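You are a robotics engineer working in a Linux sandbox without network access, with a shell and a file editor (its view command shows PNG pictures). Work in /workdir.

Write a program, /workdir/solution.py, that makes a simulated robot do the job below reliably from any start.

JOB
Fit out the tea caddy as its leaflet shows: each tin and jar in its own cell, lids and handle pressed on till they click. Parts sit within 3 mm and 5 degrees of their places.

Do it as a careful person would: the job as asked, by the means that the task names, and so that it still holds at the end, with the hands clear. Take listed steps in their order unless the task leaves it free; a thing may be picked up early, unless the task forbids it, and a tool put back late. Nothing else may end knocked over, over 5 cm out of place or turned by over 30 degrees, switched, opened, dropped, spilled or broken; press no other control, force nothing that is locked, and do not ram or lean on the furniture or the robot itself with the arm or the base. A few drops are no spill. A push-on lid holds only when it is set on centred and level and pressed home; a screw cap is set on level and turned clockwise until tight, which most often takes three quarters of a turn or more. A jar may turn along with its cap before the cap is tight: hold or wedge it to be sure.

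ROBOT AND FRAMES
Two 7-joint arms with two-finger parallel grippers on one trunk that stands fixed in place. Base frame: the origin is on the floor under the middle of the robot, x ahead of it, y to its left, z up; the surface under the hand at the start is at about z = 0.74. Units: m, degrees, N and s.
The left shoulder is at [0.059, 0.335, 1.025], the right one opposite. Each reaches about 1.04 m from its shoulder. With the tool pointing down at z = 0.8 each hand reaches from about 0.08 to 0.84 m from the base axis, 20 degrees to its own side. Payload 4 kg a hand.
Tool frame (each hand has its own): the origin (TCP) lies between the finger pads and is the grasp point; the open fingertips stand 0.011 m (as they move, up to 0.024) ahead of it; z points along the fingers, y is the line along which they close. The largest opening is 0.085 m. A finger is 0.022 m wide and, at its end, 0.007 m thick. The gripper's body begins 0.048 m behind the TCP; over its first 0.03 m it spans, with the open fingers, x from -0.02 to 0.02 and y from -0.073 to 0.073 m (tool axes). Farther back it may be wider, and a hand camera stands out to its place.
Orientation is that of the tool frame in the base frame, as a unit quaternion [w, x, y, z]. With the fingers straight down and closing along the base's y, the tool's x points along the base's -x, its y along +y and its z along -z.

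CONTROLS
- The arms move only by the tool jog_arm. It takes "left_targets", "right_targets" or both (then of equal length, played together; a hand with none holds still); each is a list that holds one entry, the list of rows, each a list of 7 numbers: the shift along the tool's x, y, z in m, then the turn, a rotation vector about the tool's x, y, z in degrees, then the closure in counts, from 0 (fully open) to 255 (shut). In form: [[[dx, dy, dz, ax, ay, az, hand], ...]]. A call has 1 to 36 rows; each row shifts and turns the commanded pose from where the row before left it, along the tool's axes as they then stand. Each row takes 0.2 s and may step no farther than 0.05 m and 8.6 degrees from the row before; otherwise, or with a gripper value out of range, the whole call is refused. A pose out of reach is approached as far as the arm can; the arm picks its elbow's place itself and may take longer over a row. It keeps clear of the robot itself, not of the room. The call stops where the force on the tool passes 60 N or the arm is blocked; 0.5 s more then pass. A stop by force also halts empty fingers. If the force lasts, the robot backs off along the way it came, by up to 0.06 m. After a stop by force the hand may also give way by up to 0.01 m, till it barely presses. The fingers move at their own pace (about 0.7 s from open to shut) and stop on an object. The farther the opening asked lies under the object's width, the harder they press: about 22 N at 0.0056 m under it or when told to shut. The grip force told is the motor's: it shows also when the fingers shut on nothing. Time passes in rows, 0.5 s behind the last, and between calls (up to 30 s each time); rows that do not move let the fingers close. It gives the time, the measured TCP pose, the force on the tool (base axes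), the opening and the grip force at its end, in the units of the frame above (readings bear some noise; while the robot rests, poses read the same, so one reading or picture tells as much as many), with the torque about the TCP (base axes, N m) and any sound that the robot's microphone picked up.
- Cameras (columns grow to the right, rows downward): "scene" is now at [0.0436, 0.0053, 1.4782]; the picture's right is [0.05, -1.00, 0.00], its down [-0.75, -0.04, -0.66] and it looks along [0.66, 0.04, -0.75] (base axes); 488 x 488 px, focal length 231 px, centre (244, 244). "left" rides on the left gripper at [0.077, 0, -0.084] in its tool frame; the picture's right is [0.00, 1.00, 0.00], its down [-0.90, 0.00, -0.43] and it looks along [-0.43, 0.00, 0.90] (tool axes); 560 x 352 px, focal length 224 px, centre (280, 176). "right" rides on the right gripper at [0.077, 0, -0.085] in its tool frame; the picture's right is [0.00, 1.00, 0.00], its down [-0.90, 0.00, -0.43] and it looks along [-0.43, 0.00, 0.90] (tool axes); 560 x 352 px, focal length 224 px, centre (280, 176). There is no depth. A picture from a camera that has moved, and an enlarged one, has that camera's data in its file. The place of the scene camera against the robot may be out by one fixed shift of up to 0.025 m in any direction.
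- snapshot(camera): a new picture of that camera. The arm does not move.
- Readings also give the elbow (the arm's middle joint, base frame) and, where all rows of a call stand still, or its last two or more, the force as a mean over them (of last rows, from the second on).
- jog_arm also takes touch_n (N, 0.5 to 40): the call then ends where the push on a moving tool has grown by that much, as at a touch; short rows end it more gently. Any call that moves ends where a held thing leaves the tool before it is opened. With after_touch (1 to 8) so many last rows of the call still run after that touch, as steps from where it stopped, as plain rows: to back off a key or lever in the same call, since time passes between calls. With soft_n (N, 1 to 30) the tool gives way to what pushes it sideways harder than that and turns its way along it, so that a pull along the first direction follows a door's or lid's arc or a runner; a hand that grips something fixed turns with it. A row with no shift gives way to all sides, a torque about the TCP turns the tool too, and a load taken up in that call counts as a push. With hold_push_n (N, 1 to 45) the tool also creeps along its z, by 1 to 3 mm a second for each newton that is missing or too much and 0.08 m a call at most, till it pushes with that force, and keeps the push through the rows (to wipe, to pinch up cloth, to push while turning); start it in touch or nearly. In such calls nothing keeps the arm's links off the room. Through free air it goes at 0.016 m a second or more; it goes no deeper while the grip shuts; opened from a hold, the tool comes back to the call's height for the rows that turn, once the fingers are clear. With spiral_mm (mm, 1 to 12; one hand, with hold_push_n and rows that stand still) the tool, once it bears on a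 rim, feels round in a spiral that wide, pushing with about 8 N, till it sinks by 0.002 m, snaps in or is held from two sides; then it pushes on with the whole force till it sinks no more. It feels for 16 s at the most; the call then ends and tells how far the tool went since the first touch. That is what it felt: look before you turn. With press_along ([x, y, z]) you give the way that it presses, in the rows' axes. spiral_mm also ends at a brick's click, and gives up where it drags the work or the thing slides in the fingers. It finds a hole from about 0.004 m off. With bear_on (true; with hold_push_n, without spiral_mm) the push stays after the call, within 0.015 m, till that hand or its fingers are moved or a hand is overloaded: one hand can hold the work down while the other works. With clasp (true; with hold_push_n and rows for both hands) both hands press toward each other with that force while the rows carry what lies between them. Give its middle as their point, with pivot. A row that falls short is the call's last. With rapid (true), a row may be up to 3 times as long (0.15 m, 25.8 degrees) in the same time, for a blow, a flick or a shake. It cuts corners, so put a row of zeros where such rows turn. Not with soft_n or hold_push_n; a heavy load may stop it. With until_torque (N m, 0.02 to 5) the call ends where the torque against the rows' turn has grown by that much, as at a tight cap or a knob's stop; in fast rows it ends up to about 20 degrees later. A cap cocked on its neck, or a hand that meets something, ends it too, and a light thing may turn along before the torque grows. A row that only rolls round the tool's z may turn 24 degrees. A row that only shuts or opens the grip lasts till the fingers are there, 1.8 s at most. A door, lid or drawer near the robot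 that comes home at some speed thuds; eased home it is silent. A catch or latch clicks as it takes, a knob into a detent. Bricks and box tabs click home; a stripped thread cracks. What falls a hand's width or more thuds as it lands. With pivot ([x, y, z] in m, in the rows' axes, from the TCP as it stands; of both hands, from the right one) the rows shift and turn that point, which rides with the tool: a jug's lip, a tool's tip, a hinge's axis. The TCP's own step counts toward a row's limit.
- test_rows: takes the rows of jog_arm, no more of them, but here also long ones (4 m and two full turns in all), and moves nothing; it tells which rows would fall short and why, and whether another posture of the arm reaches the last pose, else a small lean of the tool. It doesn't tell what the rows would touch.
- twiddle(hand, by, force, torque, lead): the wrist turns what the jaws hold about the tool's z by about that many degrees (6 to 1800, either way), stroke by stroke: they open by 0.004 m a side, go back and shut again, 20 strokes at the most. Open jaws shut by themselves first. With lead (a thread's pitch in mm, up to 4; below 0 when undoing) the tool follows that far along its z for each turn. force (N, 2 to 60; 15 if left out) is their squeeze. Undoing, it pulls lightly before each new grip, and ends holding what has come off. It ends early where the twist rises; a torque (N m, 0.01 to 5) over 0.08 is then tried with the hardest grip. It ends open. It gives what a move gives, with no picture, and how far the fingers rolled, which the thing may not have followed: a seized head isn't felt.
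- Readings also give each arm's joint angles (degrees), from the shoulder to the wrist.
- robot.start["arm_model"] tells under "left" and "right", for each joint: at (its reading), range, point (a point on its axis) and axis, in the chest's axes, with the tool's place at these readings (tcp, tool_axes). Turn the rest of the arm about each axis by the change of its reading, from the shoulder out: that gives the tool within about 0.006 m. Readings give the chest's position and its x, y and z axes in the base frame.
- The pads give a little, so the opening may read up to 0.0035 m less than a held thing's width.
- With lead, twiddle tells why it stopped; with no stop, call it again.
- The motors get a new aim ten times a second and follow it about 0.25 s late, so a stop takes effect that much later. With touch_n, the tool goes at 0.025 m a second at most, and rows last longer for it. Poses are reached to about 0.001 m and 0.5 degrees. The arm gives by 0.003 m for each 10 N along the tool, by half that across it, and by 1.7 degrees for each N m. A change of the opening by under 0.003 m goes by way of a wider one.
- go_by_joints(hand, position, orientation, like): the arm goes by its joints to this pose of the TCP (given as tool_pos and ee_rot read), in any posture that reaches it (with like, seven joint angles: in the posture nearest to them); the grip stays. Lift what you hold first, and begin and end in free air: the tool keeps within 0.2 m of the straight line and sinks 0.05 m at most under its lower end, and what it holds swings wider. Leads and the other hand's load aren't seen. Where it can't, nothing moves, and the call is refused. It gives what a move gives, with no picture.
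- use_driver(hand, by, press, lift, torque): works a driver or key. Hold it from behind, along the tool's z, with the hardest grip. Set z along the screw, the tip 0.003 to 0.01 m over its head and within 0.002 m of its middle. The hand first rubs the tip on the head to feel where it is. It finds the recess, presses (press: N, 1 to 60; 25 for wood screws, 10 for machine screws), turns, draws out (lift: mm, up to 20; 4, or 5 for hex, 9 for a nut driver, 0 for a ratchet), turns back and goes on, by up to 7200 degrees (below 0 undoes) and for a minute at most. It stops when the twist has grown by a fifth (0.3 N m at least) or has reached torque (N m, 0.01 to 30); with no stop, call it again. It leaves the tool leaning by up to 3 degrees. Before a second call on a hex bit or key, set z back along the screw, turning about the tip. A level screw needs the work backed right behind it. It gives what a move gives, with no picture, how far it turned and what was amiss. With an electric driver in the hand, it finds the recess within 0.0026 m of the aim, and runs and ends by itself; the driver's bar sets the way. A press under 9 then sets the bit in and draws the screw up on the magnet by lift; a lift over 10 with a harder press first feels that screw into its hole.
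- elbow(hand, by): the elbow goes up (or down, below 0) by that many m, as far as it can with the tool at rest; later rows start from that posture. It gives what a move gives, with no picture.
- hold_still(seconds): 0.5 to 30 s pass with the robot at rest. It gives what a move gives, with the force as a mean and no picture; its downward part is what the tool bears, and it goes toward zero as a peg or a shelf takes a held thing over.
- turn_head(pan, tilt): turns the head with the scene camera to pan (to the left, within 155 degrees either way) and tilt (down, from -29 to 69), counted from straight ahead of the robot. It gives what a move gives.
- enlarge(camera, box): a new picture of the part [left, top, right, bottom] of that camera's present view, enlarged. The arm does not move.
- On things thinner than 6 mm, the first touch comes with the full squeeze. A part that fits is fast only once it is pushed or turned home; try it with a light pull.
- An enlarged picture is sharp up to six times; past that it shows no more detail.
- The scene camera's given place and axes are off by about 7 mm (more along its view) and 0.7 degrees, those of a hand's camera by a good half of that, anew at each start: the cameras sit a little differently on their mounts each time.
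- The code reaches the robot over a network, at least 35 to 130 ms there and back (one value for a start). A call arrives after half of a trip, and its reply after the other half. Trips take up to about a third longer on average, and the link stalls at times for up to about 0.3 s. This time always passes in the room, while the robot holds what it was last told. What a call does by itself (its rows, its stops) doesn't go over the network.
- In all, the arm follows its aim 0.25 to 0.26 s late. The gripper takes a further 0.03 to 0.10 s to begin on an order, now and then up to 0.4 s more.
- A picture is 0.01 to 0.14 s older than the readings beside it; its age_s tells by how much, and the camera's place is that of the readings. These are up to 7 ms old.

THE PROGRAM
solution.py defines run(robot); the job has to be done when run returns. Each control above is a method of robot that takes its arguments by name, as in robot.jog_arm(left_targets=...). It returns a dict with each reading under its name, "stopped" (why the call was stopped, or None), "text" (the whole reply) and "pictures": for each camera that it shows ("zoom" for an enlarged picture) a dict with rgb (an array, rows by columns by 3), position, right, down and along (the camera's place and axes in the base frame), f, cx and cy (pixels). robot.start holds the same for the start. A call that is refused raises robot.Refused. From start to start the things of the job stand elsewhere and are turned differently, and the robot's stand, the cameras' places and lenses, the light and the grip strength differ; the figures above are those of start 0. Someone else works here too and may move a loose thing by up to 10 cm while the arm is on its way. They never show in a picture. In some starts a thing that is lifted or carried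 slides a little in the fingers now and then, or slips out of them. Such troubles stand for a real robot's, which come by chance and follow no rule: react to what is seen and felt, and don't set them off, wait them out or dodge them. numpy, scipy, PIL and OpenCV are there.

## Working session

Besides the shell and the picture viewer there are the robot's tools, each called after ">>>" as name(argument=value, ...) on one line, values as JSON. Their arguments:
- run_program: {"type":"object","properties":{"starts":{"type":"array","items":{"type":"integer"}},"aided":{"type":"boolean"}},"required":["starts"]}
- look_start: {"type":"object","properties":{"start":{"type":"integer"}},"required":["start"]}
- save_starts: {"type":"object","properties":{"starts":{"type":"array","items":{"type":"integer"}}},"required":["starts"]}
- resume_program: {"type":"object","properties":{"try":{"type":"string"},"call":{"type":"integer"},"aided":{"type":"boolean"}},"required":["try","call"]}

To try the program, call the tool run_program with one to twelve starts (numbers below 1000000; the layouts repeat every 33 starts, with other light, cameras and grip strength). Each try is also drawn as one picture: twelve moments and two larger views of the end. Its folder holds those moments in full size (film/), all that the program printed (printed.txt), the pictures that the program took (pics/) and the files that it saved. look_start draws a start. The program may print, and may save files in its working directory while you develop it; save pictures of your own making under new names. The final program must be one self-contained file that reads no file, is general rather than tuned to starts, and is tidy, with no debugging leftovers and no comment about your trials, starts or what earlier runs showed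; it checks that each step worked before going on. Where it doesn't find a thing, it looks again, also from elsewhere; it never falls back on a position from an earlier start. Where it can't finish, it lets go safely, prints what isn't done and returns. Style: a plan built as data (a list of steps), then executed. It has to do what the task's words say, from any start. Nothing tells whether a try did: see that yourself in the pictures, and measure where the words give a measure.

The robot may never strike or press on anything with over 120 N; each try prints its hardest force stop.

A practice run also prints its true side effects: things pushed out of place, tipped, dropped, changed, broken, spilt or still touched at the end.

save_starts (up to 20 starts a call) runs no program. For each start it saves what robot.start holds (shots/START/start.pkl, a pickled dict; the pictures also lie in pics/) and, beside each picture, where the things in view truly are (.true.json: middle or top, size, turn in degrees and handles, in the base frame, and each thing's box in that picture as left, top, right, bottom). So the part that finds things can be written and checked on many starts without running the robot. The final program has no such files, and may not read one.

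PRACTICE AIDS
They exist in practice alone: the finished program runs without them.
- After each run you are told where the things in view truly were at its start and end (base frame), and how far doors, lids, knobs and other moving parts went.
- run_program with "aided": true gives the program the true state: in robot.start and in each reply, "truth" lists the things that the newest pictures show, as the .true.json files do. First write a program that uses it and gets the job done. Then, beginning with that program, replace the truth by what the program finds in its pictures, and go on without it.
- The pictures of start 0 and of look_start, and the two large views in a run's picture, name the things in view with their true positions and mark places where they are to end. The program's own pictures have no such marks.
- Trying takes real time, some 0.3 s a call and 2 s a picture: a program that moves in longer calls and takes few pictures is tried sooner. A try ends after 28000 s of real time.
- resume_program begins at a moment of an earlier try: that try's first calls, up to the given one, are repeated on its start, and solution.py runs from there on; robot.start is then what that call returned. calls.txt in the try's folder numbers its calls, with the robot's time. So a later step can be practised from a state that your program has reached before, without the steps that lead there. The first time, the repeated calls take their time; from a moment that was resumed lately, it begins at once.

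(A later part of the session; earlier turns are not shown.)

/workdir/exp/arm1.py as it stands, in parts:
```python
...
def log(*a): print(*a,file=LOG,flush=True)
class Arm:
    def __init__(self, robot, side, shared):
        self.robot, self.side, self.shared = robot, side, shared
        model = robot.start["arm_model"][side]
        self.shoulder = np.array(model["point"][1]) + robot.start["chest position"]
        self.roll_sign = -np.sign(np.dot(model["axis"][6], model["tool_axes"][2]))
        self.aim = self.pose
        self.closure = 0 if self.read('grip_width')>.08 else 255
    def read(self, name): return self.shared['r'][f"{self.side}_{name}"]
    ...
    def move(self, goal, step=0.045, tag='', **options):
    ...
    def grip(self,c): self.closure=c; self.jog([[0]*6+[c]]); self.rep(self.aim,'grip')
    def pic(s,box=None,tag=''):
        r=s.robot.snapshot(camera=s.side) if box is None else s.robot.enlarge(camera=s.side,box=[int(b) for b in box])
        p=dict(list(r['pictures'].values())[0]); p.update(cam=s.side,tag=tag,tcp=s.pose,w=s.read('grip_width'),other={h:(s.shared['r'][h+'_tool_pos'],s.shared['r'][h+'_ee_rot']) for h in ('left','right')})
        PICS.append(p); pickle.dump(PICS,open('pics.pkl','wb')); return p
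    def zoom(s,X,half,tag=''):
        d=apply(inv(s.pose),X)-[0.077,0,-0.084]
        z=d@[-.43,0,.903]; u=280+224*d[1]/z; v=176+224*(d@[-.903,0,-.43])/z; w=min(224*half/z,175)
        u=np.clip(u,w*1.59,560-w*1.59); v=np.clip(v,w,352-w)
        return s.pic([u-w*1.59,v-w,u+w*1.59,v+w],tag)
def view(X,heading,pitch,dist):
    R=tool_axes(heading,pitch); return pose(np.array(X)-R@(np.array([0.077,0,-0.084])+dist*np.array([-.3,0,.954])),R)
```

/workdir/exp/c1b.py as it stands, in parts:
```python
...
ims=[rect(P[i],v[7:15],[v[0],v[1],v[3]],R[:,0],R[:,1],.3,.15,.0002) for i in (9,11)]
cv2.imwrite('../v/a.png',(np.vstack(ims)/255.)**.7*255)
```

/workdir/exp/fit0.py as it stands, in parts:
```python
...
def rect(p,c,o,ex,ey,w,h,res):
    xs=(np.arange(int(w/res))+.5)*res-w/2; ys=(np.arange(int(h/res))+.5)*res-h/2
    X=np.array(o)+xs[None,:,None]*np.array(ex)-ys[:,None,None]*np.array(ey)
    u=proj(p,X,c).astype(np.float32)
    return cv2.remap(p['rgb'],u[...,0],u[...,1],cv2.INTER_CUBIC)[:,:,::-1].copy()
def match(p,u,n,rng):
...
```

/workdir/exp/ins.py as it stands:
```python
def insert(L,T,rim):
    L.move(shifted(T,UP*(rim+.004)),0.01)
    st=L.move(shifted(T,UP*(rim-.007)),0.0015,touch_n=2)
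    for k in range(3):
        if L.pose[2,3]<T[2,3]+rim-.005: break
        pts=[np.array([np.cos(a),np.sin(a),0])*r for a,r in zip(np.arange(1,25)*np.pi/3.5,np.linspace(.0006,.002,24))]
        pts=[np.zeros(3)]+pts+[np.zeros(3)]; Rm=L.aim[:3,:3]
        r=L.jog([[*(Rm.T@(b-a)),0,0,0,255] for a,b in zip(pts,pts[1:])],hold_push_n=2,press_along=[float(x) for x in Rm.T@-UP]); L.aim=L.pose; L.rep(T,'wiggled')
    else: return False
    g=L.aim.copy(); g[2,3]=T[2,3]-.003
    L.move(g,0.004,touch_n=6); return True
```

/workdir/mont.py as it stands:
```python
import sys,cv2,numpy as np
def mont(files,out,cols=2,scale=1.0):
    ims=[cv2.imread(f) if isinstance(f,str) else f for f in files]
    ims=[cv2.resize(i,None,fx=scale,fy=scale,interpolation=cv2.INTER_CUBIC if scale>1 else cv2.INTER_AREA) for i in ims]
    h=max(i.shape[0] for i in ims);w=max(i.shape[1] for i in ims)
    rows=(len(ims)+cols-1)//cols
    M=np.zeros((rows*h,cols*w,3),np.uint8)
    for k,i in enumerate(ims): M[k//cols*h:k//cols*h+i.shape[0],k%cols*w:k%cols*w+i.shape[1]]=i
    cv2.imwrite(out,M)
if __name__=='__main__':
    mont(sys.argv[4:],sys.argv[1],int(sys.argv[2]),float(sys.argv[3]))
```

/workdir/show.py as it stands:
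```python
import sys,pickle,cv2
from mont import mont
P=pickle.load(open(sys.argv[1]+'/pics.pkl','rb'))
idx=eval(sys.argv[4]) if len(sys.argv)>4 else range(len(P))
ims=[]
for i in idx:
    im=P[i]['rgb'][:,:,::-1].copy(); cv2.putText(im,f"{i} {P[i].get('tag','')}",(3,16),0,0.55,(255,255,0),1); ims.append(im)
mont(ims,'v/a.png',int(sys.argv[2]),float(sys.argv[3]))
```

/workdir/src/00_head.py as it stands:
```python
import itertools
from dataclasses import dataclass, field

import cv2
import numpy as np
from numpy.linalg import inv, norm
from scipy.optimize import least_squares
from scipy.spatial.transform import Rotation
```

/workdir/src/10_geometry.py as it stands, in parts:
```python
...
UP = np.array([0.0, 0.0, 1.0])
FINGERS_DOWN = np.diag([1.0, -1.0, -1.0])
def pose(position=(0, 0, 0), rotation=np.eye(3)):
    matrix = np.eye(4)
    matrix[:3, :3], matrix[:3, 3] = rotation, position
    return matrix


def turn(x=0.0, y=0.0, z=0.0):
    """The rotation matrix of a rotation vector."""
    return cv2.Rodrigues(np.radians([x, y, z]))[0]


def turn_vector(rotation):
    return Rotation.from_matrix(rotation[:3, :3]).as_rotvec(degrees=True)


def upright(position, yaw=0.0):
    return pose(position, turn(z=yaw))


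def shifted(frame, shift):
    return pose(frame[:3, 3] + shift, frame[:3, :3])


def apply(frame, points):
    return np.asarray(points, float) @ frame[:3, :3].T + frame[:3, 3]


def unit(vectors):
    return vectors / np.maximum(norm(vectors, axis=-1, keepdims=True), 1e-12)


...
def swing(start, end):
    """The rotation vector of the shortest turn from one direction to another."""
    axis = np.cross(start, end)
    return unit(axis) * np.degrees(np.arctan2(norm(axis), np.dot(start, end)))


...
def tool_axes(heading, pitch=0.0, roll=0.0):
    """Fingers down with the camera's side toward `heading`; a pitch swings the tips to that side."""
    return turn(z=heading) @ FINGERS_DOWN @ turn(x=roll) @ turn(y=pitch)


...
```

View /workdir/v/a.png

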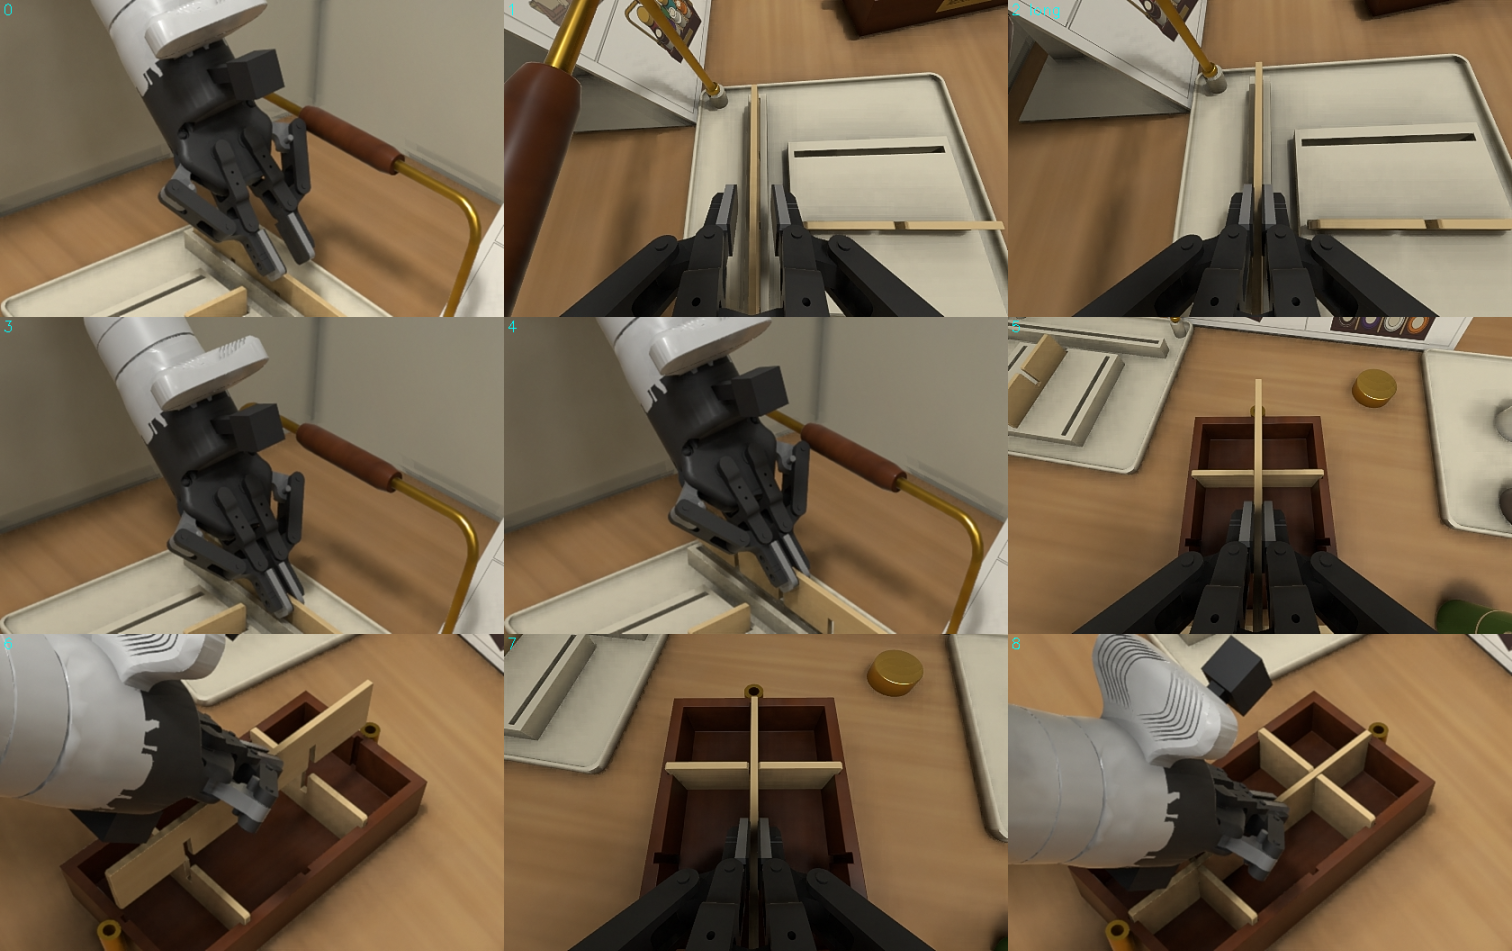

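```bash
cd /workdir; sed -n 14,24p runs/010*/log.txt | cut -c1-220; cat > exp/m3.py <<'E'
from fit0 import *
P=pickle.load(open('../runs/008_start0/pics.pkl','rb'))
ims=[]
for i in (0,1,2,3):
    p=P[i]; from scipy.spatial.transform import Rotation as R
    pos,q=p['other']['left']; Rm=R.from_quat([q[1],q[2],q[3],q[0]]).as_matrix()
    ex=Rm[:,0] if i==0 else Rm[:,1]
    im=rect(p,np.zeros(6),np.array(pos)-Rm[:,2]*.07,ex,-Rm[:,2],.2,.22,.0005)
    im=((im/255.)**.55*255).astype(np.uint8)
    for k in range(-10,11,2):
        cv2.line(im,(200+k*20,0),(200+k*20,440),(0,255,255) if k==0 else (0,160,0),1)
    for k in range(-4,19,2):
        y=360-k*20; cv2.line(im,(0,y),(400,y),(0,255,255) if k==0 else (0,160,0),1); cv2.putText(im,str(k*10),(2,y-2),0,.4,(0,0,255))
    ims.append(im)
cv2.imwrite('../v/a.png',np.hstack(ims))
E
cd exp; python3 m3.py
```

```text
l  [0.605 0.41  0.909] e [ 1.6 -1.7 -0.5] [-0.5  0.3  0.2] F [-0.4, 0.6, -0.2] w 0.0283  
l  [0.605 0.41  0.819] e [ 1.2 -0.8 -1.1] [-0.5  0.2  0.1] F [-0.4, -0.2, -0.1] w 0.0283  
l  [0.605 0.41  0.789] e [ 0.6 -0.6 -1.5] [-0.5  0.2  0.1] F [0.6, 0.2, -0.3] w 0.0283  
l grip [0.605 0.41  0.789] e [ 1.2 -0.1 -1.2] [-0.3  0.1  0.1] F [0.2, 0.8, 0.1] w 0.0049  
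l  [0.605 0.41  0.859] e [ 0.5 -1.4 -1.5] [-0.3  0.2  0.1] F [0.6, -0.4, 0.2] w 0.0 : the held thing left the tool; the comman 
l  [0.4682 0.1111 0.8618] e [137.7 296.1  -4.4] [-0.2  0.5 80.1] F [1.0, -2.0, -0.1] w 0.0 : the held thing left the tool; the comman 
l  [0.4682 0.1111 0.8278] e [0.7 0.7 1. ] [0.3 0.  0.4] F [0.3, -0.8, 0.3] w 0.0  
l  [0.4682 0.1111 0.8168] e [ 0.4  0.9 -1.2] [ 0.3  0.  -0.1] F [-1.3, 0.5, 0.4] w 0.0  
l  [0.4682 0.1111 0.7888] e [ 0.1  1.  -1.6] [ 0.3  0.  -0.1] F [0.6, -0.2, 0.6] w 0.0  
l grip [0.4682 0.1111 0.7888] e [ 0.1  0.9 -1.4] [ 0.3  0.  -0.1] F [-0.7, 0.0, 0.8] w 0.0281  
l  [0.4682 0.1111 0.8918] e [ 0.   2.1 -0. ] [ 0.2 -0.1 -0.1] F [0.0, 0.2, 0.0] w 0.0281  
```

View /workdir/v/a.png

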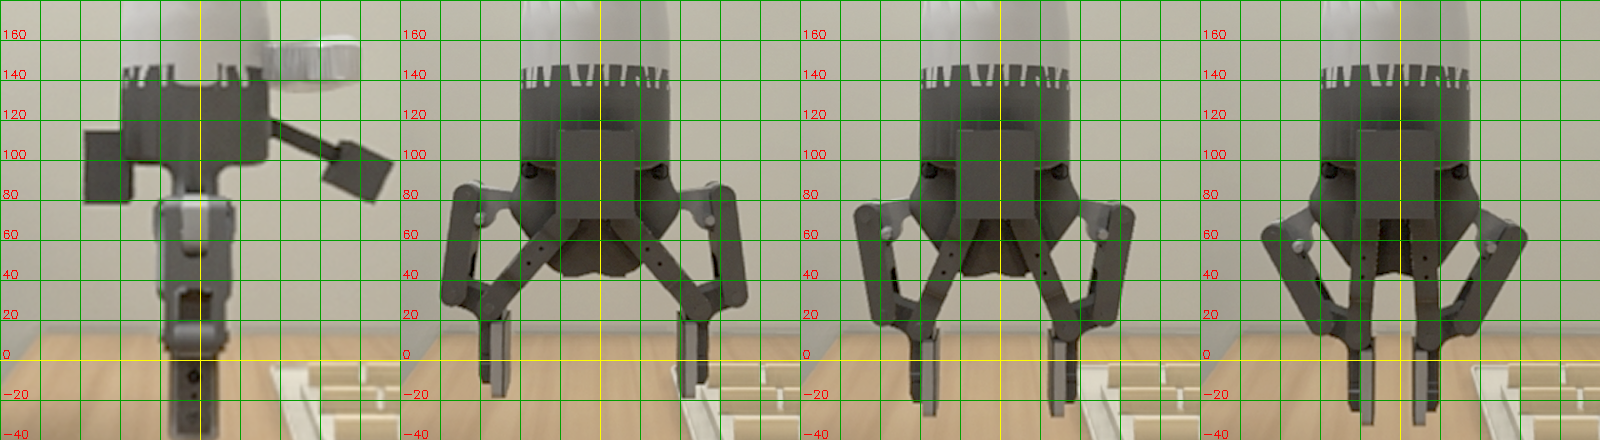

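```bash
cd /workdir; python3 - <<'E'
s=open('exp/arm1.py').read()
s=s.replace('''model = robot.start["arm_model"][side]''','''if 'arm_model' not in robot.start: log('NO arm_model',list(robot.start))
        model = robot.start["arm_model"][side] if 'arm_model' in robot.start else {'point':[0,[.06,.335 if side=='left' else -.335,0]],'axis':[[0,0,-1 if side=='left' else 1]]*7,'tool_axes':[[0,0,-1]]*3}''').replace('robot.start["chest position"]','np.array([0,0,1.0248])')
open('exp/arm1.py','w').write(s)
E
cat > exp/e7.py <<'E'
def run(robot):
    sh={'r':robot.hold_still(seconds=.5)}; L=Arm(robot,'left',sh); R=Arm(robot,'right',sh)
    C=upright([0.468,0.1125,0.74],-170.23)
    L.grip(170); L.move(shifted(L.aim,UP*.12)); L.move(pose([0.45,0.45,1.0],tool_axes(-90)))
    hd=-170.23+180
    def cyl(xy,top,depth,w,T,tag,rim,press=None):
        G=pose([*xy,top-depth+.02],tool_axes(hd)); R.closure=w
        R.move(shifted(G,UP*.15)); R.move(shifted(G,UP*.06)); R.zoom([*xy,top],0.05,tag); R.move(G,0.02,touch_n=5); R.grip(255)
        O=inv(R.pose)@upright([*xy,top]); O[1,3]=0; O[:3,:3]=inv(tool_axes(hd))
        if R.move(shifted(G,UP*.13),0.02): return
        R.zoom(apply(R.pose,[0,0,.025]),.05,'held')
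        T=upright(T)@inv(O)
        R.move(shifted(T,UP*.1)); R.move(shifted(T,UP*(rim+.01)),.02); R.pic(); R.move(shifted(T,-UP*.01),.004,touch_n=5)
        if press:
            for i in range(5):
                R.move(shifted(R.aim,-UP*.002),.001,tag='press')
                if any('sound' in k or 'heard' in k for k in sh['r']): break
        R.grip(w); R.move(shifted(T,UP*.06),.02); R.zoom(apply(T,O[:3,3]),.05,'after'); R.move(shifted(T,UP*.12))
    cell=apply(C,[-.0295,.0295,.094])
    cyl([0.425,-0.081],0.824,0.028,50,cell,'tin',.04)
    cyl([0.446,-0.188],0.756,0.012,50,cell+UP*.002,'lid',.02,True)
    cyl([0.546,-0.156],0.817,0.012,80,apply(C,[-.0885,-.0295,.082]),'jar',.04)
    R.move(view([0.468,0.1122,0.85],55,60,0.45))
    G=pose([0.74,0.41,0.8805],tool_axes(-90,0,20)); L.closure=110
    L.move(G@pose([0,0,-.1])); L.move(G@pose([0,0,-.05])); L.pic(tag='handle'); L.move(G@pose([0,0,-.008]),.01,touch_n=5); L.grip(255)
    O=inv(L.pose)@upright([.74,.41,.8805],-90); O[1,3]=0
    L.move(shifted(L.aim,UP*.05),.005); L.pic()
    T=C@upright([0,0,.2],180)@inv(O)
    L.move(shifted(T,UP*.06)); L.move(T,.02); L.pic(); R.pic(); R.zoom(apply(C,[.131,0,.06]),.05); R.zoom(apply(C,[-.131,0,.06]),.05)
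E
cat src/00_head.py src/10_geometry.py exp/arm1.py exp/ins.py exp/e7.py > solution.py; tail -n 3 runs/010_start0/calls.txt
```

```text
59 113.4 s jog_arm
60 113.5 s snapshot
61 113.6 s enlarge
```

>>> resume_program(try="runs/010_start0", call=59)

```text
start 0: the program ran to its end; ended at 207 s after 68 calls; force stops 0; side effects: none; picture: runs/011_start0/film.png
truly, at the start (base frame, m): tea caddy middle [0.468, 0.113, 0.761], turned -170.0 degrees; short divider middle [0.605, 0.47, 0.766], turned 0.0 degrees; short divider middle [0.605, 0.41, 0.766], turned 0.0 degrees; short divider middle [0.605, 0.35, 0.766], turned 0.0 degrees; long divider middle [0.699, 0.41, 0.766], turned -90.0 degrees; black tea tin middle [0.644, -0.305, 0.787], turned -26.0 degrees; green tea tin middle [0.425, -0.081, 0.782], turned -51.0 degrees; mint tea tin middle [0.691, -0.447, 0.782], turned 108.0 degrees; lemon tea tin middle [0.919, -0.171, 0.782], turned 112.0 degrees; coffee jar middle [0.546, -0.156, 0.781], turned 118.0 degrees; cocoa jar middle [0.789, -0.376, 0.776], turned 76.0 degrees; sugar jar middle [0.65, -0.173, 0.781], turned 21.0 degrees; honey jar middle [0.839, -0.284, 0.776], turned -118.0 degrees; tin lid middle [0.446, -0.188, 0.748], turned -102.0 degrees; tin lid middle [0.682, -0.004, 0.748], turned 134.0 degrees; tin lid middle [0.56, -0.256, 0.753], turned 90.0 degrees
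truly, at the end (base frame, m): tea caddy middle [0.468, 0.113, 0.761], turned -170.0 degrees; short divider middle [0.526, 0.123, 0.77], turned -80.0 degrees; short divider middle [0.605, 0.41, 0.766], turned 0.0 degrees; short divider middle [0.41, 0.103, 0.77], turned -80.0 degrees; long divider middle [0.467, 0.112, 0.77], turned 10.0 degrees; black tea tin middle [0.644, -0.305, 0.787], turned -26.0 degrees; green tea tin middle [0.503, 0.088, 0.792], turned -49.0 degrees; mint tea tin middle [0.691, -0.447, 0.782], turned 108.0 degrees; lemon tea tin middle [0.919, -0.171, 0.782], turned 112.0 degrees; coffee jar middle [0.551, 0.156, 0.786], turned 118.0 degrees; cocoa jar middle [0.789, -0.376, 0.776], turned 76.0 degrees; sugar jar middle [0.65, -0.173, 0.781], turned 21.0 degrees; honey jar middle [0.839, -0.284, 0.776], turned -118.0 degrees; tin lid middle [0.503, 0.088, 0.83], turned -100.0 degrees; tin lid middle [0.682, -0.004, 0.748], turned 134.0 degrees; tin lid middle [0.56, -0.256, 0.753], turned 90.0 degrees
```

```bash
cd /workdir; D=$(ls -d runs/* | tail -1); echo $D; grep -n -E "press|force|grip|stop|reach|NO|left the|\{" $D/log.txt | cut -c1-170; python3 show.py $D 4 0.75
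```

```text
runs/011_start0
1:l grip [0.4678 0.1122 0.7945] e [ 0.5 -1.  -0.1] [-0.1  0.5 -0. ] F [-0.2, 0.7, 0.1] w 0.0278  
3:l  [0.45 0.45 1.  ] e [  5.4 -78.7 -20.8] [ -0.7 -10.5  23.8] F [0.3, 0.2, 0.3] w 0.0278  {'left hand out of reach, approached as far as the arm can': 'row 15 (row 15: 
7:r grip [ 0.425 -0.081  0.816] e [ 0.4 -1.7 -0.2] [-0.   0.2  0.1] F [0.2, 0.7, -0.2] w 0.0483  
11:r  [0.5022 0.0885 0.8158] e [ 0.7 -0.3 10. ] [-0.   0.2  0.1] F [-0.4, -0.2, 0.8] w 0.0483 d): the force on the tool changed by as mu 
12:r grip [0.5022 0.0885 0.8257] e [ 0.1 -0.4  0.1] [-0.   0.2  0.1] F [-0.6, 0.2, -0.8] w 0.0686  
18:r grip [ 0.446 -0.188  0.764] e [ 0.3 -2.   1.1] [-0.   0.2  0.1] F [1.8, 0.3, 0.1] w 0.0503  
22:r  [0.502  0.0884 0.8351] e [ 0.2 -0.6 11.9] [ 0.1  0.  -0. ] F [-0.1, -0.4, 0.3] w 0.0503 d): the force on the tool changed by as mu {'heard': 'snap'}
23:r press [0.502  0.0884 0.845 ] e [ 0.3 -0.6  2. ] [ 0.1  0.  -0. ] F [-0.7, -0.4, 1.6] w 0.0503  
24:r press [0.502  0.0884 0.843 ] e [ 0.4 -0.5  3.9] [ 0.1 -0.1 -0. ] F [-1.2, -1.1, 7.4] w 0.0503  
25:r press [0.502  0.0884 0.841 ] e [ 0.7 -0.5  5.9] [ 0.2 -0.1 -0. ] F [-2.2, -2.3, 9.5] w 0.0503  
26:r press [0.502  0.0884 0.839 ] e [ 0.9 -0.5  7.7] [ 0.2 -0.1 -0. ] F [-1.3, -2.7, 12.4] w 0.0503  
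27:r press [0.502  0.0884 0.837 ] e [ 0.9 -0.7  8.5] [ 0.4 -0.3  0.1] F [-1.2, 0.0, 12.6] w 0.0501  
28:r grip [0.502  0.0884 0.837 ] e [ 0.8 -0.8  8.4] [ 0.4 -0.3  0.1] F [0.1, -0.6, -0.6] w 0.0681  
34:r grip [ 0.546 -0.156  0.825] e [-0.1  0.2 -1. ] [-0.   0.1 -0. ] F [0.7, -0.6, -0.7] w 0.0425  
38:r  [0.5501 0.1566 0.819 ] e [ 0.8 -0.9 10. ] [-0.   0.1  0.1] F [0.0, 0.1, -0.3] w 0.0425 d): the force on the tool changed by as mu 
39:r grip [0.5501 0.1566 0.8291] e [ 0.8 -0.9  0. ] [-0.   0.1  0.1] F [-0.5, -0.1, -0.9] w 0.0582  
42:r  [ 0.3131 -0.109   1.0729] e [ 8.9 11.1 -4.4] [-1.1  2.5 -1.2] F [0.4, 0.4, 0.0] w 0.0582  {'right hand out of reach, approached as far as the arm can': 'row 14 (row
43:l  [0.7058 0.41   0.9745] e [-245.8  -38.4    4.5] [-4.8  8.8 23.3] F [-0.3, 0.0, 0.3] w 0.0488  {'left hand out of reach, approached as far as the arm can': 'row 1 (r
46:l grip [0.7373 0.41   0.888 ] e [-259.3  -37.4    0.9] [-4.8  8.7 23.9] F [-0.5, 0.0, -0.6] w 0.0  
47:l  [0.7373 0.41   0.938 ] e [-257.9  -36.1  -31.7] [-4.8  8.7 23.9] F [0.3, -0.3, -0.1] w 0.0  {'left hand out of reach, approached as far as the arm can': 'row 5 (row
```

View /workdir/v/a.png

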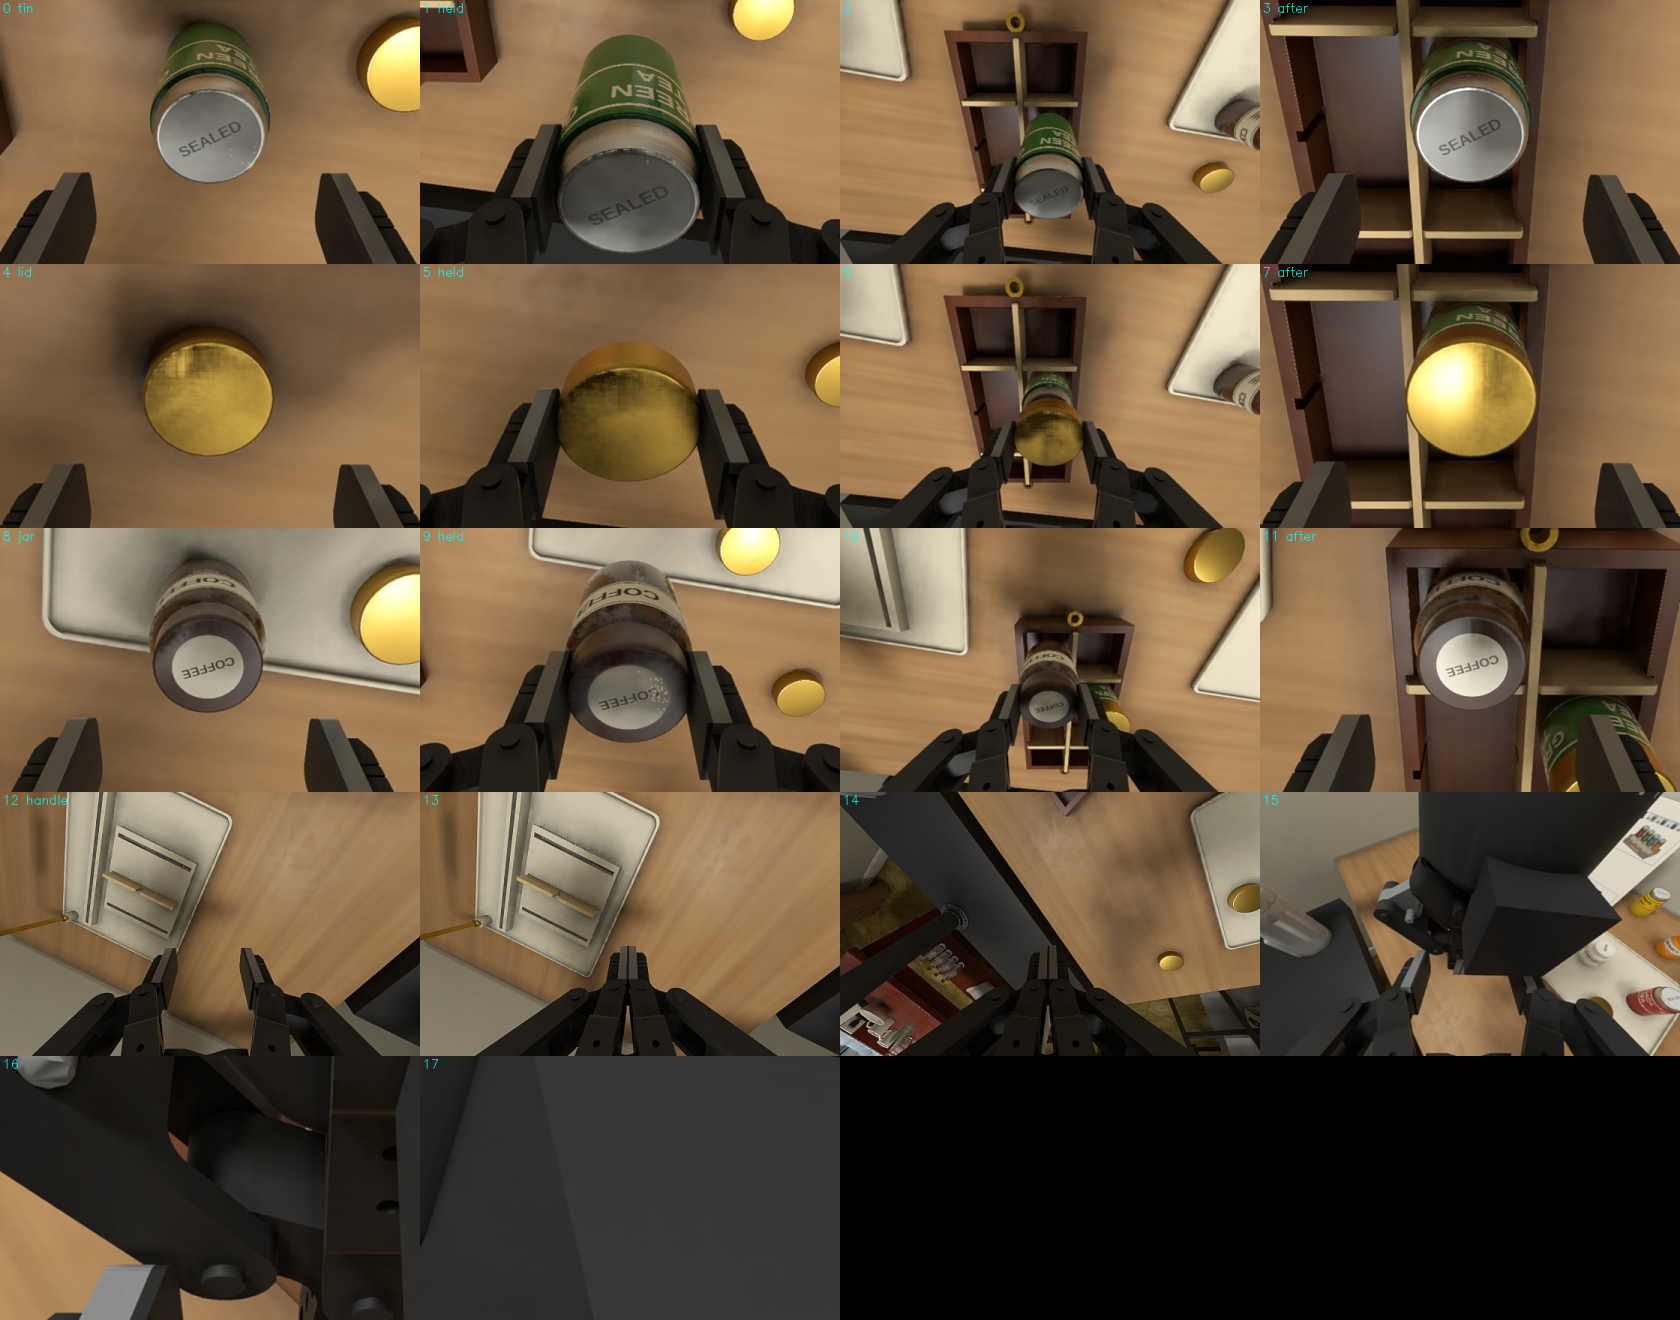

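```bash
cd /workdir; grep -o "{'.*" runs/011*/log.txt runs/010*/log.txt runs/008*/log.txt | cut -c1-420 | grep reach | sed 's/hand out of reach, approached as far as the arm can//' | cut -c1-330
```

```text
runs/011_start0/log.txt:{'left ': 'row 15 (row 15: joint 6, 7 at its end (1 is at the shoulder); short by 0.009 m and 3.0 degrees)'}
runs/011_start0/log.txt:{'right ': 'row 14 (row 14: joint 4 at its end (1 is at the shoulder); short by 0.014 m and 3.0 degrees)'}
runs/011_start0/log.txt:{'left ': 'row 1 (row 1: joint 6, 7 at its end (1 is at the shoulder); short by 0.038 m and 3.0 degrees)'}
runs/011_start0/log.txt:{'left ': 'row 5 (row 5: joint 6, 7 at its end (1 is at the shoulder); short by 0.006 m and 0.0 degrees)'}
runs/010_start0/log.txt:{'right ': "row 5 (row 5: the arm would meet the robot's body; short by 0.019 m and 2.0 degrees)"}
runs/008_start0/log.txt:{'right ': 'row 10 (row 10: joint 4 at its end (1 is at the shoulder); short by 0.007 m and 4.0 degrees)'}
```

```bash
cd /workdir; cat >> src/10_geometry.py <<'E'


def axes_along(direction):
    return turn(*swing(UP, unit(direction))) if unit(direction)[2] > -0.999 else FINGERS_DOWN


def spread(start, end, spacing, least=2):
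    return np.linspace(start, end, max(least, int(norm(np.subtract(end, start)) / spacing) + 2))


def circle(count):
    angles = np.arange(count) * 2 * np.pi / count
    return np.stack([np.cos(angles), np.sin(angles), np.zeros(count)], 1)


def box_edges(low, high):
    corners = [np.where(pick, high, low) for pick in itertools.product((0, 1), repeat=3)]
    return [(a, b) for a, b in itertools.combinations(corners, 2) if np.count_nonzero(a != b) == 1]


def rectangle(half_x, half_y, z):
    corners = [np.array([x * half_x, y * half_y, z]) for x, y in ((1, 1), (-1, 1), (-1, -1), (1, -1))]
    return list(zip(corners, corners[1:] + corners[:1]))


class Solids:
    """A set of boxes and cylinders, for hidden lines and for clearances. Sets are joined by +."""

    def __init__(self, frames=(), halves=(), rounds=(), wire=()):
        self.frames = np.reshape(frames, (-1, 4, 4))
        self.halves = np.reshape(halves, (-1, 3))
        self.rounds = np.array(rounds, bool)
        self.wire = np.reshape(wire, (-1, 3))

    @staticmethod
    def box(corner, opposite):
        low, high = np.minimum(corner, opposite), np.maximum(corner, opposite)
        wire = np.vstack([spread(a, b, 0.008) for a, b in box_edges(low, high)])
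        return Solids(pose((low + high) / 2), (high - low) / 2, [False], wire)

    @staticmethod
    def rod(start, end, radius):
        start, end = np.array(start, float), np.array(end, float)
        frame, half = pose((start + end) / 2, axes_along(end - start)), norm(end - start) / 2
        ring = circle(max(6, int(radius * 700))) * radius
        wire = np.vstack([ring + UP * z for z in spread(-half, half, max(0.008, radius))])
        return Solids(frame, (radius, radius, half), [True], apply(frame, wire))

    def __add__(self, other):
        return Solids(*(np.concatenate(pair) for pair in zip(vars(self).values(), vars(other).values())))

    def moved(self, frame):
        return Solids(frame @ self.frames, self.halves, self.rounds, apply(frame, self.wire))

    def near(self, point, radius):
        keep = self.distances([point])[:, 0] < radius
        return Solids(self.frames[keep], self.halves[keep], self.rounds[keep],
                      self.wire[norm(self.wire - point, axis=1) < radius])

    def local(self, points):
        return (np.asarray(points)[None] - self.frames[:, None, :3, 3]) @ self.frames[:, :3, :3]

    def distances(self, points):
        """The signed distance of each point from each solid."""
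        local = self.local(points)
        out = np.abs(local) - self.halves[:, None]
        out[self.rounds, :, 0] = norm(local[self.rounds, :, :2], axis=2) - self.halves[self.rounds, :1]
        out[self.rounds, :, 1] = -1.0
        return norm(np.maximum(out, 0), axis=2) + np.minimum(out.max(2), 0)

    def gap(self, other, enough=0.03):
        """The least distance between the two sets, as far as it is under `enough`."""
        least = enough
        for solids, wire in ((self, other.wire), (other, self.wire)):
            if len(solids.wire):
                low, high = solids.wire.min(0) - enough, solids.wire.max(0) + enough
                close = wire[np.all((wire > low) & (wire < high), 1)]
                least = min(least, solids.distances(close).min(initial=enough))
        return least

    def hide(self, eye, points, grow=0.0):
        """Which of the points are out of the eye's sight."""
        origin = self.local([eye])
        ray = self.local(points) - origin
        ray[np.abs(ray) < 1e-9] = 1e-9
        halves = np.maximum(self.halves + grow, 1e-5)[:, None]
        middle, span = -origin / ray, halves / np.abs(ray)
        enter, leave = middle - span, middle + span
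        square = (ray[..., :2] ** 2).sum(2)
        middle = -(ray * origin)[..., :2].sum(2) / square
        inside = middle ** 2 - ((origin[..., :2] ** 2).sum(2) - halves[..., 0] ** 2) / square
        span = np.sign(inside) * np.sqrt(np.abs(inside))
        enter[self.rounds, :, 0], leave[self.rounds, :, 0] = (middle - span)[self.rounds], (middle + span)[self.rounds]
        enter, leave = enter.max(2), leave.min(2)
        return ((enter < leave) & (enter < 1) & (leave > 0)).any(0)


def join(sets):
    return sum(sets, Solids())
E
cat > src/30_vision.py <<'E'

# ---------------------------------------------------------------- seeing
# Things are found by sweeping their outline over a picture and measured by fitting their edges to it.

DIRECTIONS = 8          # edge directions told apart in a sweep
WEAK_EDGE = 0.035       # relative change of colour per pixel that just counts as an edge


@dataclass
class Camera:
    """What has been learnt about a camera's mount: its true frame is the given one @ correction."""
    doubt: tuple
    correction: np.ndarray = field(default_factory=pose)


class Picture:
    def __init__(self, shot, camera, arms):
        self.rgb = np.asarray(shot["rgb"], np.float32)
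        axes = Rotation.from_matrix(np.stack([shot["right"], shot["down"], shot["along"]], 1)).as_matrix()
        self.given, self.camera, self.arms = pose(shot["position"], axes), camera, arms
        self.focal, self.centre = shot["f"], np.array([shot["cx"], shot["cy"]]) - 0.5
        self.size = np.array(self.rgb.shape[1::-1])
        self.smooth = cv2.GaussianBlur(self.rgb, (0, 0), 0.7)
        self.maps = {}

    @property
    def frame(self):
        return self.given @ self.camera.correction

    @property
    def eye(self):
        return self.frame[:3, 3]

    def project(self, points):
        local = apply(inv(self.frame), points)
        return local[..., :2] / np.maximum(local[..., 2:], 1e-3) * self.focal + self.centre

    def pixels_per_m(self, points):
        return self.focal / np.maximum(apply(inv(self.frame), points)[..., 2], 0.02)

    def inside(self, pixels, border=3):
        return np.all((pixels >= border) & (pixels < self.size - 1 - border), -1)

    def shows(self, points, solids=None):
        seen = self.inside(self.project(points))
        seen[seen] = ~self.arms.hide(self.eye, points[seen], 0.0015)
        if solids is not None:
            seen[seen] = ~solids.hide(self.eye, points[seen], -0.0002)
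        return seen

    def colours(self, pixels):
        at = np.float32(pixels).reshape(len(pixels), -1, 2)
        found = cv2.remap(self.smooth, at, None, cv2.INTER_LINEAR, borderMode=cv2.BORDER_REPLICATE)
        return found.reshape(*pixels.shape[:-1], 3)

    def edge_maps(self, slack):
        """For each direction, from 0 to 1, how clear an edge lies within `slack` pixels."""
        if slack not in self.maps:
            level = cv2.GaussianBlur(self.rgb.mean(2), (0, 0), 2) + 30
            across, down = (cv2.Sobel(self.smooth, cv2.CV_32F, *order, scale=0.25) for order in ((1, 0), (0, 1)))
            xx, yy, xy = ((a * b).mean(2) for a, b in ((across, across), (down, down), (across, down)))
            clear = np.clip(np.sqrt(xx + yy) / level / WEAK_EDGE - 0.5, 0, 2) / 2
            normal = np.arctan2(2 * xy, xx - yy) / 2
            disc = cv2.getStructuringElement(cv2.MORPH_ELLIPSE, (2 * slack + 1,) * 2)
            maps = [clear * np.cos(normal - k * np.pi / DIRECTIONS) ** 12 for k in range(DIRECTIONS)]
            self.maps[slack] = np.stack([cv2.GaussianBlur(cv2.dilate(np.float32(m), disc), (0, 0), 0.3 + slack / 2)
                                         for m in maps])
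        return self.maps[slack]

    def nearest_edges(self, pixels, normals, reach):
        """How far along its normal each pixel lies from the likeliest edge within reach, or nan."""
        steps = np.arange(-np.ceil(reach) - 2, np.ceil(reach) + 2.1, 0.5)
        line = pixels[:, None] + steps[:, None] * normals[:, None]
        beside = normals[:, None, ::-1] * [1.2, -1.2]
        profile = sum(self.colours(line + k * beside) for k in (-1, 0, 1)) / 3
        change = norm(profile[:, 4:] - profile[:, :-4], axis=2) / np.sqrt(3)
        clear = (change / ((profile[:, 4:] + profile[:, :-4]).mean(2) / 2 + 30))[:, 1:-1]
        before, here, after, steps = change[:, :-2], change[:, 1:-1], change[:, 2:], steps[3:-3]
        peaks = (here >= before) & (here > after) & (clear > WEAK_EDGE)
        worth = peaks * np.sqrt(np.minimum(clear, 0.3)) * np.exp(-1.5 * (steps / reach) ** 2)
        best = np.arange(len(pixels)), worth.argmax(1)
        fraction = (after - before)[best] / np.maximum(2 * here - before - after, 1e-6)[best] / 4
        return np.where(worth[best] > 0, steps[best[1]] + fraction, np.nan)


def matched_edges(thing, picture, reach, others):
    """The thing's edge points in sight, their normals in the picture and the pixels they are seen at."""
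    frame = thing.frame
    points, tangents = thing.kind.edges(apply(inv(frame), picture.eye))
    seen = picture.shows(apply(frame, points), others + thing.solids)
    points, tangents = points[seen], tangents[seen]
    if not len(points):
        return points, np.zeros((0, 2)), np.zeros((0, 2)), np.zeros(0)
    pixels = picture.project(apply(frame, points))
    normals = unit(picture.project(apply(frame, points + 1e-4 * tangents)) - pixels)[:, ::-1] * [1, -1]
    scale = np.median(picture.pixels_per_m(apply(frame, points)))
    offsets = picture.nearest_edges(pixels, normals, max(1.5, reach * scale))
    return points, normals, pixels + offsets[:, None] * normals, offsets


def support(thing, pictures, others=Solids()):
    """The share of the thing's edge points in sight that lie on an edge in the pictures."""
    hits = []
    for picture in pictures:
        offsets = matched_edges(thing, picture, 0.001, others)[3]
        hits.extend(np.abs(offsets) < 0.7 + 0.0003 * picture.pixels_per_m(thing.middle))
    return np.sum(hits) / max(len(hits), 25)


def fit(things, pictures, doubt, reaches=(0.003, 0.002, 0.001, 0.0007), others=Solids(), axes=np.eye(3), cameras=()):
    """Moves the things, and corrects the cameras, till the edges match.

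    `doubt` tells how far a thing may be off along (m) and about (degrees) the given axes.
    """
    owners = list(things) + list(cameras)
    doubts = np.array([doubt] * len(things) + [camera.doubt for camera in cameras], float)
    doubts[:, 3:] = np.radians(doubts[:, 3:])
    stiffness, total = 1 / doubts.ravel() ** 2, np.zeros(doubts.size)
    for reach in reaches:
        matches = []
        for (index, thing), picture in itertools.product(enumerate(things), pictures):
            rest = others + join(other.solids for other in things if other is not thing)
            points, normals, pixels, offsets = matched_edges(thing, picture, reach, rest)
            found = np.isfinite(offsets)
            matches.append((index, picture, points[found], normals[found], pixels[found]))
        for _ in range(4):
            matrix, vector = np.diag(stiffness), -stiffness * total
            for index, picture, points, normals, pixels in matches:
                thing, view = things[index], picture.frame
                points = apply(thing.frame, points)
                local = apply(inv(view), points)
                scale = picture.focal / local[:, 2]
                miss = ((pixels - picture.project(points)) * normals).sum(1)
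                slope = np.column_stack([normals, -(normals * local[:, :2]).sum(1) / local[:, 2]]) * scale[:, None]
                push = slope @ view[:3, :3].T
                rows = np.zeros((len(points), len(owners), 6))
                rows[:, index] = np.hstack([push @ axes, np.cross(points - thing.middle, push) @ axes])
                for number, camera in enumerate(cameras, len(things)):
                    if camera is picture.camera:
                        rows[:, number] = -np.hstack([slope, np.cross(local, slope)])
                rows = rows.reshape(len(points), doubts.size)
                noise = 0.6 + 0.0002 * scale
                weight = 1 / noise ** 2 / (1 + (miss / np.maximum(0.4, reach * scale / 3)) ** 2) ** 2
                matrix += rows.T @ (rows * weight[:, None])
                vector += rows.T @ (weight * miss)
            change = np.linalg.solve(matrix, vector)
            total += change
            for owner, step in zip(owners, change.reshape(-1, 6)):
                if isinstance(owner, Camera):
                    owner.correction = owner.correction @ pose(step[:3], turn(*np.degrees(step[3:])))
                else:
                    about = pose(owner.middle, axes)
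                    owner.frame = about @ pose(step[:3], turn(*np.degrees(step[3:]))) @ inv(about) @ owner.frame


def sweep(points, tangents, pictures, shifts, spacing):
    """How well the edge points match the pictures at each of the shifts, from 0 to 1."""
    total, count = np.zeros(len(shifts)), np.zeros(len(shifts))
    for picture in pictures:
        back = inv(picture.frame).astype(np.float32)
        inside = picture.inside(picture.project(points.mean(0) + shifts), -60)
        if not inside.any():
            continue
        scale = np.median(picture.pixels_per_m(points.mean(0) + shifts[inside]))
        maps = picture.edge_maps(int(np.clip(round(0.4 * spacing * scale), 0, 8)))
        moves = np.float32(shifts[inside] @ back[:3, :3].T).T
        sums, counts = np.zeros((2, moves.shape[1]), np.float32)
        for point, tangent in zip(np.float32(apply(back, points)), np.float32(tangents @ back[:3, :3].T)):
            depth = np.maximum(moves[2] + point[2], 1e-3)
            x, y = (moves[0] + point[0]) / depth, (moves[1] + point[1]) / depth
            normal = np.arctan2(tangent[0] - x * tangent[2], y * tangent[2] - tangent[1])
            column, row = (np.rint(v * picture.focal + c).astype(int) for v, c in zip((x, y), picture.centre))
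            seen = (column >= 0) & (column < picture.size[0]) & (row >= 0) & (row < picture.size[1])
            direction = np.rint(normal * DIRECTIONS / np.pi).astype(int) % DIRECTIONS
            sums += maps[direction, row * seen, column * seen] * seen
            counts += seen
        total[inside] += sums
        count[inside] += counts
    return total / np.maximum(count, 0.8 * len(points))


def grid(low, high, spacing):
    steps = [np.arange(a, b + 1e-9, spacing) for a, b in zip(low, high)]
    return np.stack(np.meshgrid(*steps, indexing="ij"), -1).reshape(-1, len(steps))


def best_matches(kind, pictures, low, high, floor, yaws, spacing, count):
    """The frames, between two corners and upright on the floor, where the kind's outline matches best."""
    places = grid([*low[:2], floor], [*high[:2], floor], spacing)
    points, tangents = kind.outline
    scores = np.array([sweep(points @ turn(z=yaw).T, tangents @ turn(z=yaw).T, pictures, places, spacing)
                       for yaw in yaws])
    yaw_at, score = np.asarray(yaws)[scores.argmax(0)], scores.max(0)
    frames = []
    while len(frames) < count and score.max() > 0.25:
        best = score.argmax()
        frames.append(upright(places[best], yaw_at[best]))
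        score[norm(places - places[best], axis=1) < 0.015] = 0
    return frames


def nudge(thing, pictures, moves, spacing, others=Solids()):
    """Gives the thing that one of the moves, each a shift after a turn about its middle, that matches best."""
    shifts, turns = moves
    start, middle, best = thing.frame, thing.middle, -1.0
    sights = []
    for picture in pictures:
        points, tangents = thing.kind.edges(apply(inv(start), picture.eye))
        seen = np.flatnonzero(picture.shows(apply(start, points), others + thing.solids))
        seen = seen[::len(seen) // 120 + 1]
        if len(seen) > 5:
            sights.append((picture, apply(start, points[seen]), tangents[seen] @ start[:3, :3].T))
    for rotation in turns if sights else ():
        score = sum(sweep((points - middle) @ rotation.T + middle, tangents @ rotation.T, [picture], shifts, spacing)
                    for picture, points, tangents in sights) / len(sights)
        score -= 0.5 * norm(shifts, axis=1) + 0.001 * norm(turn_vector(rotation))
        if score.max() > best:
            best = score.max()
            thing.frame = pose(middle + shifts[score.argmax()], rotation) @ pose(-middle) @ start
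E
cat > exp/m4.py <<'E'
from fit0 import *
P=pickle.load(open('../runs/011_start0/pics.pkl','rb'))
ims=[cv2.resize(P[i]['rgb'][:,100:460,::-1],None,fx=1.5,fy=1.5,interpolation=cv2.INTER_CUBIC) for i in (0,1,4,5,8,9)]
cv2.imwrite('../v/a.png',np.vstack([np.hstack(ims[0::2]),np.hstack(ims[1::2])]))
E
cd exp; python3 m4.py
```

```text
(no output)
```

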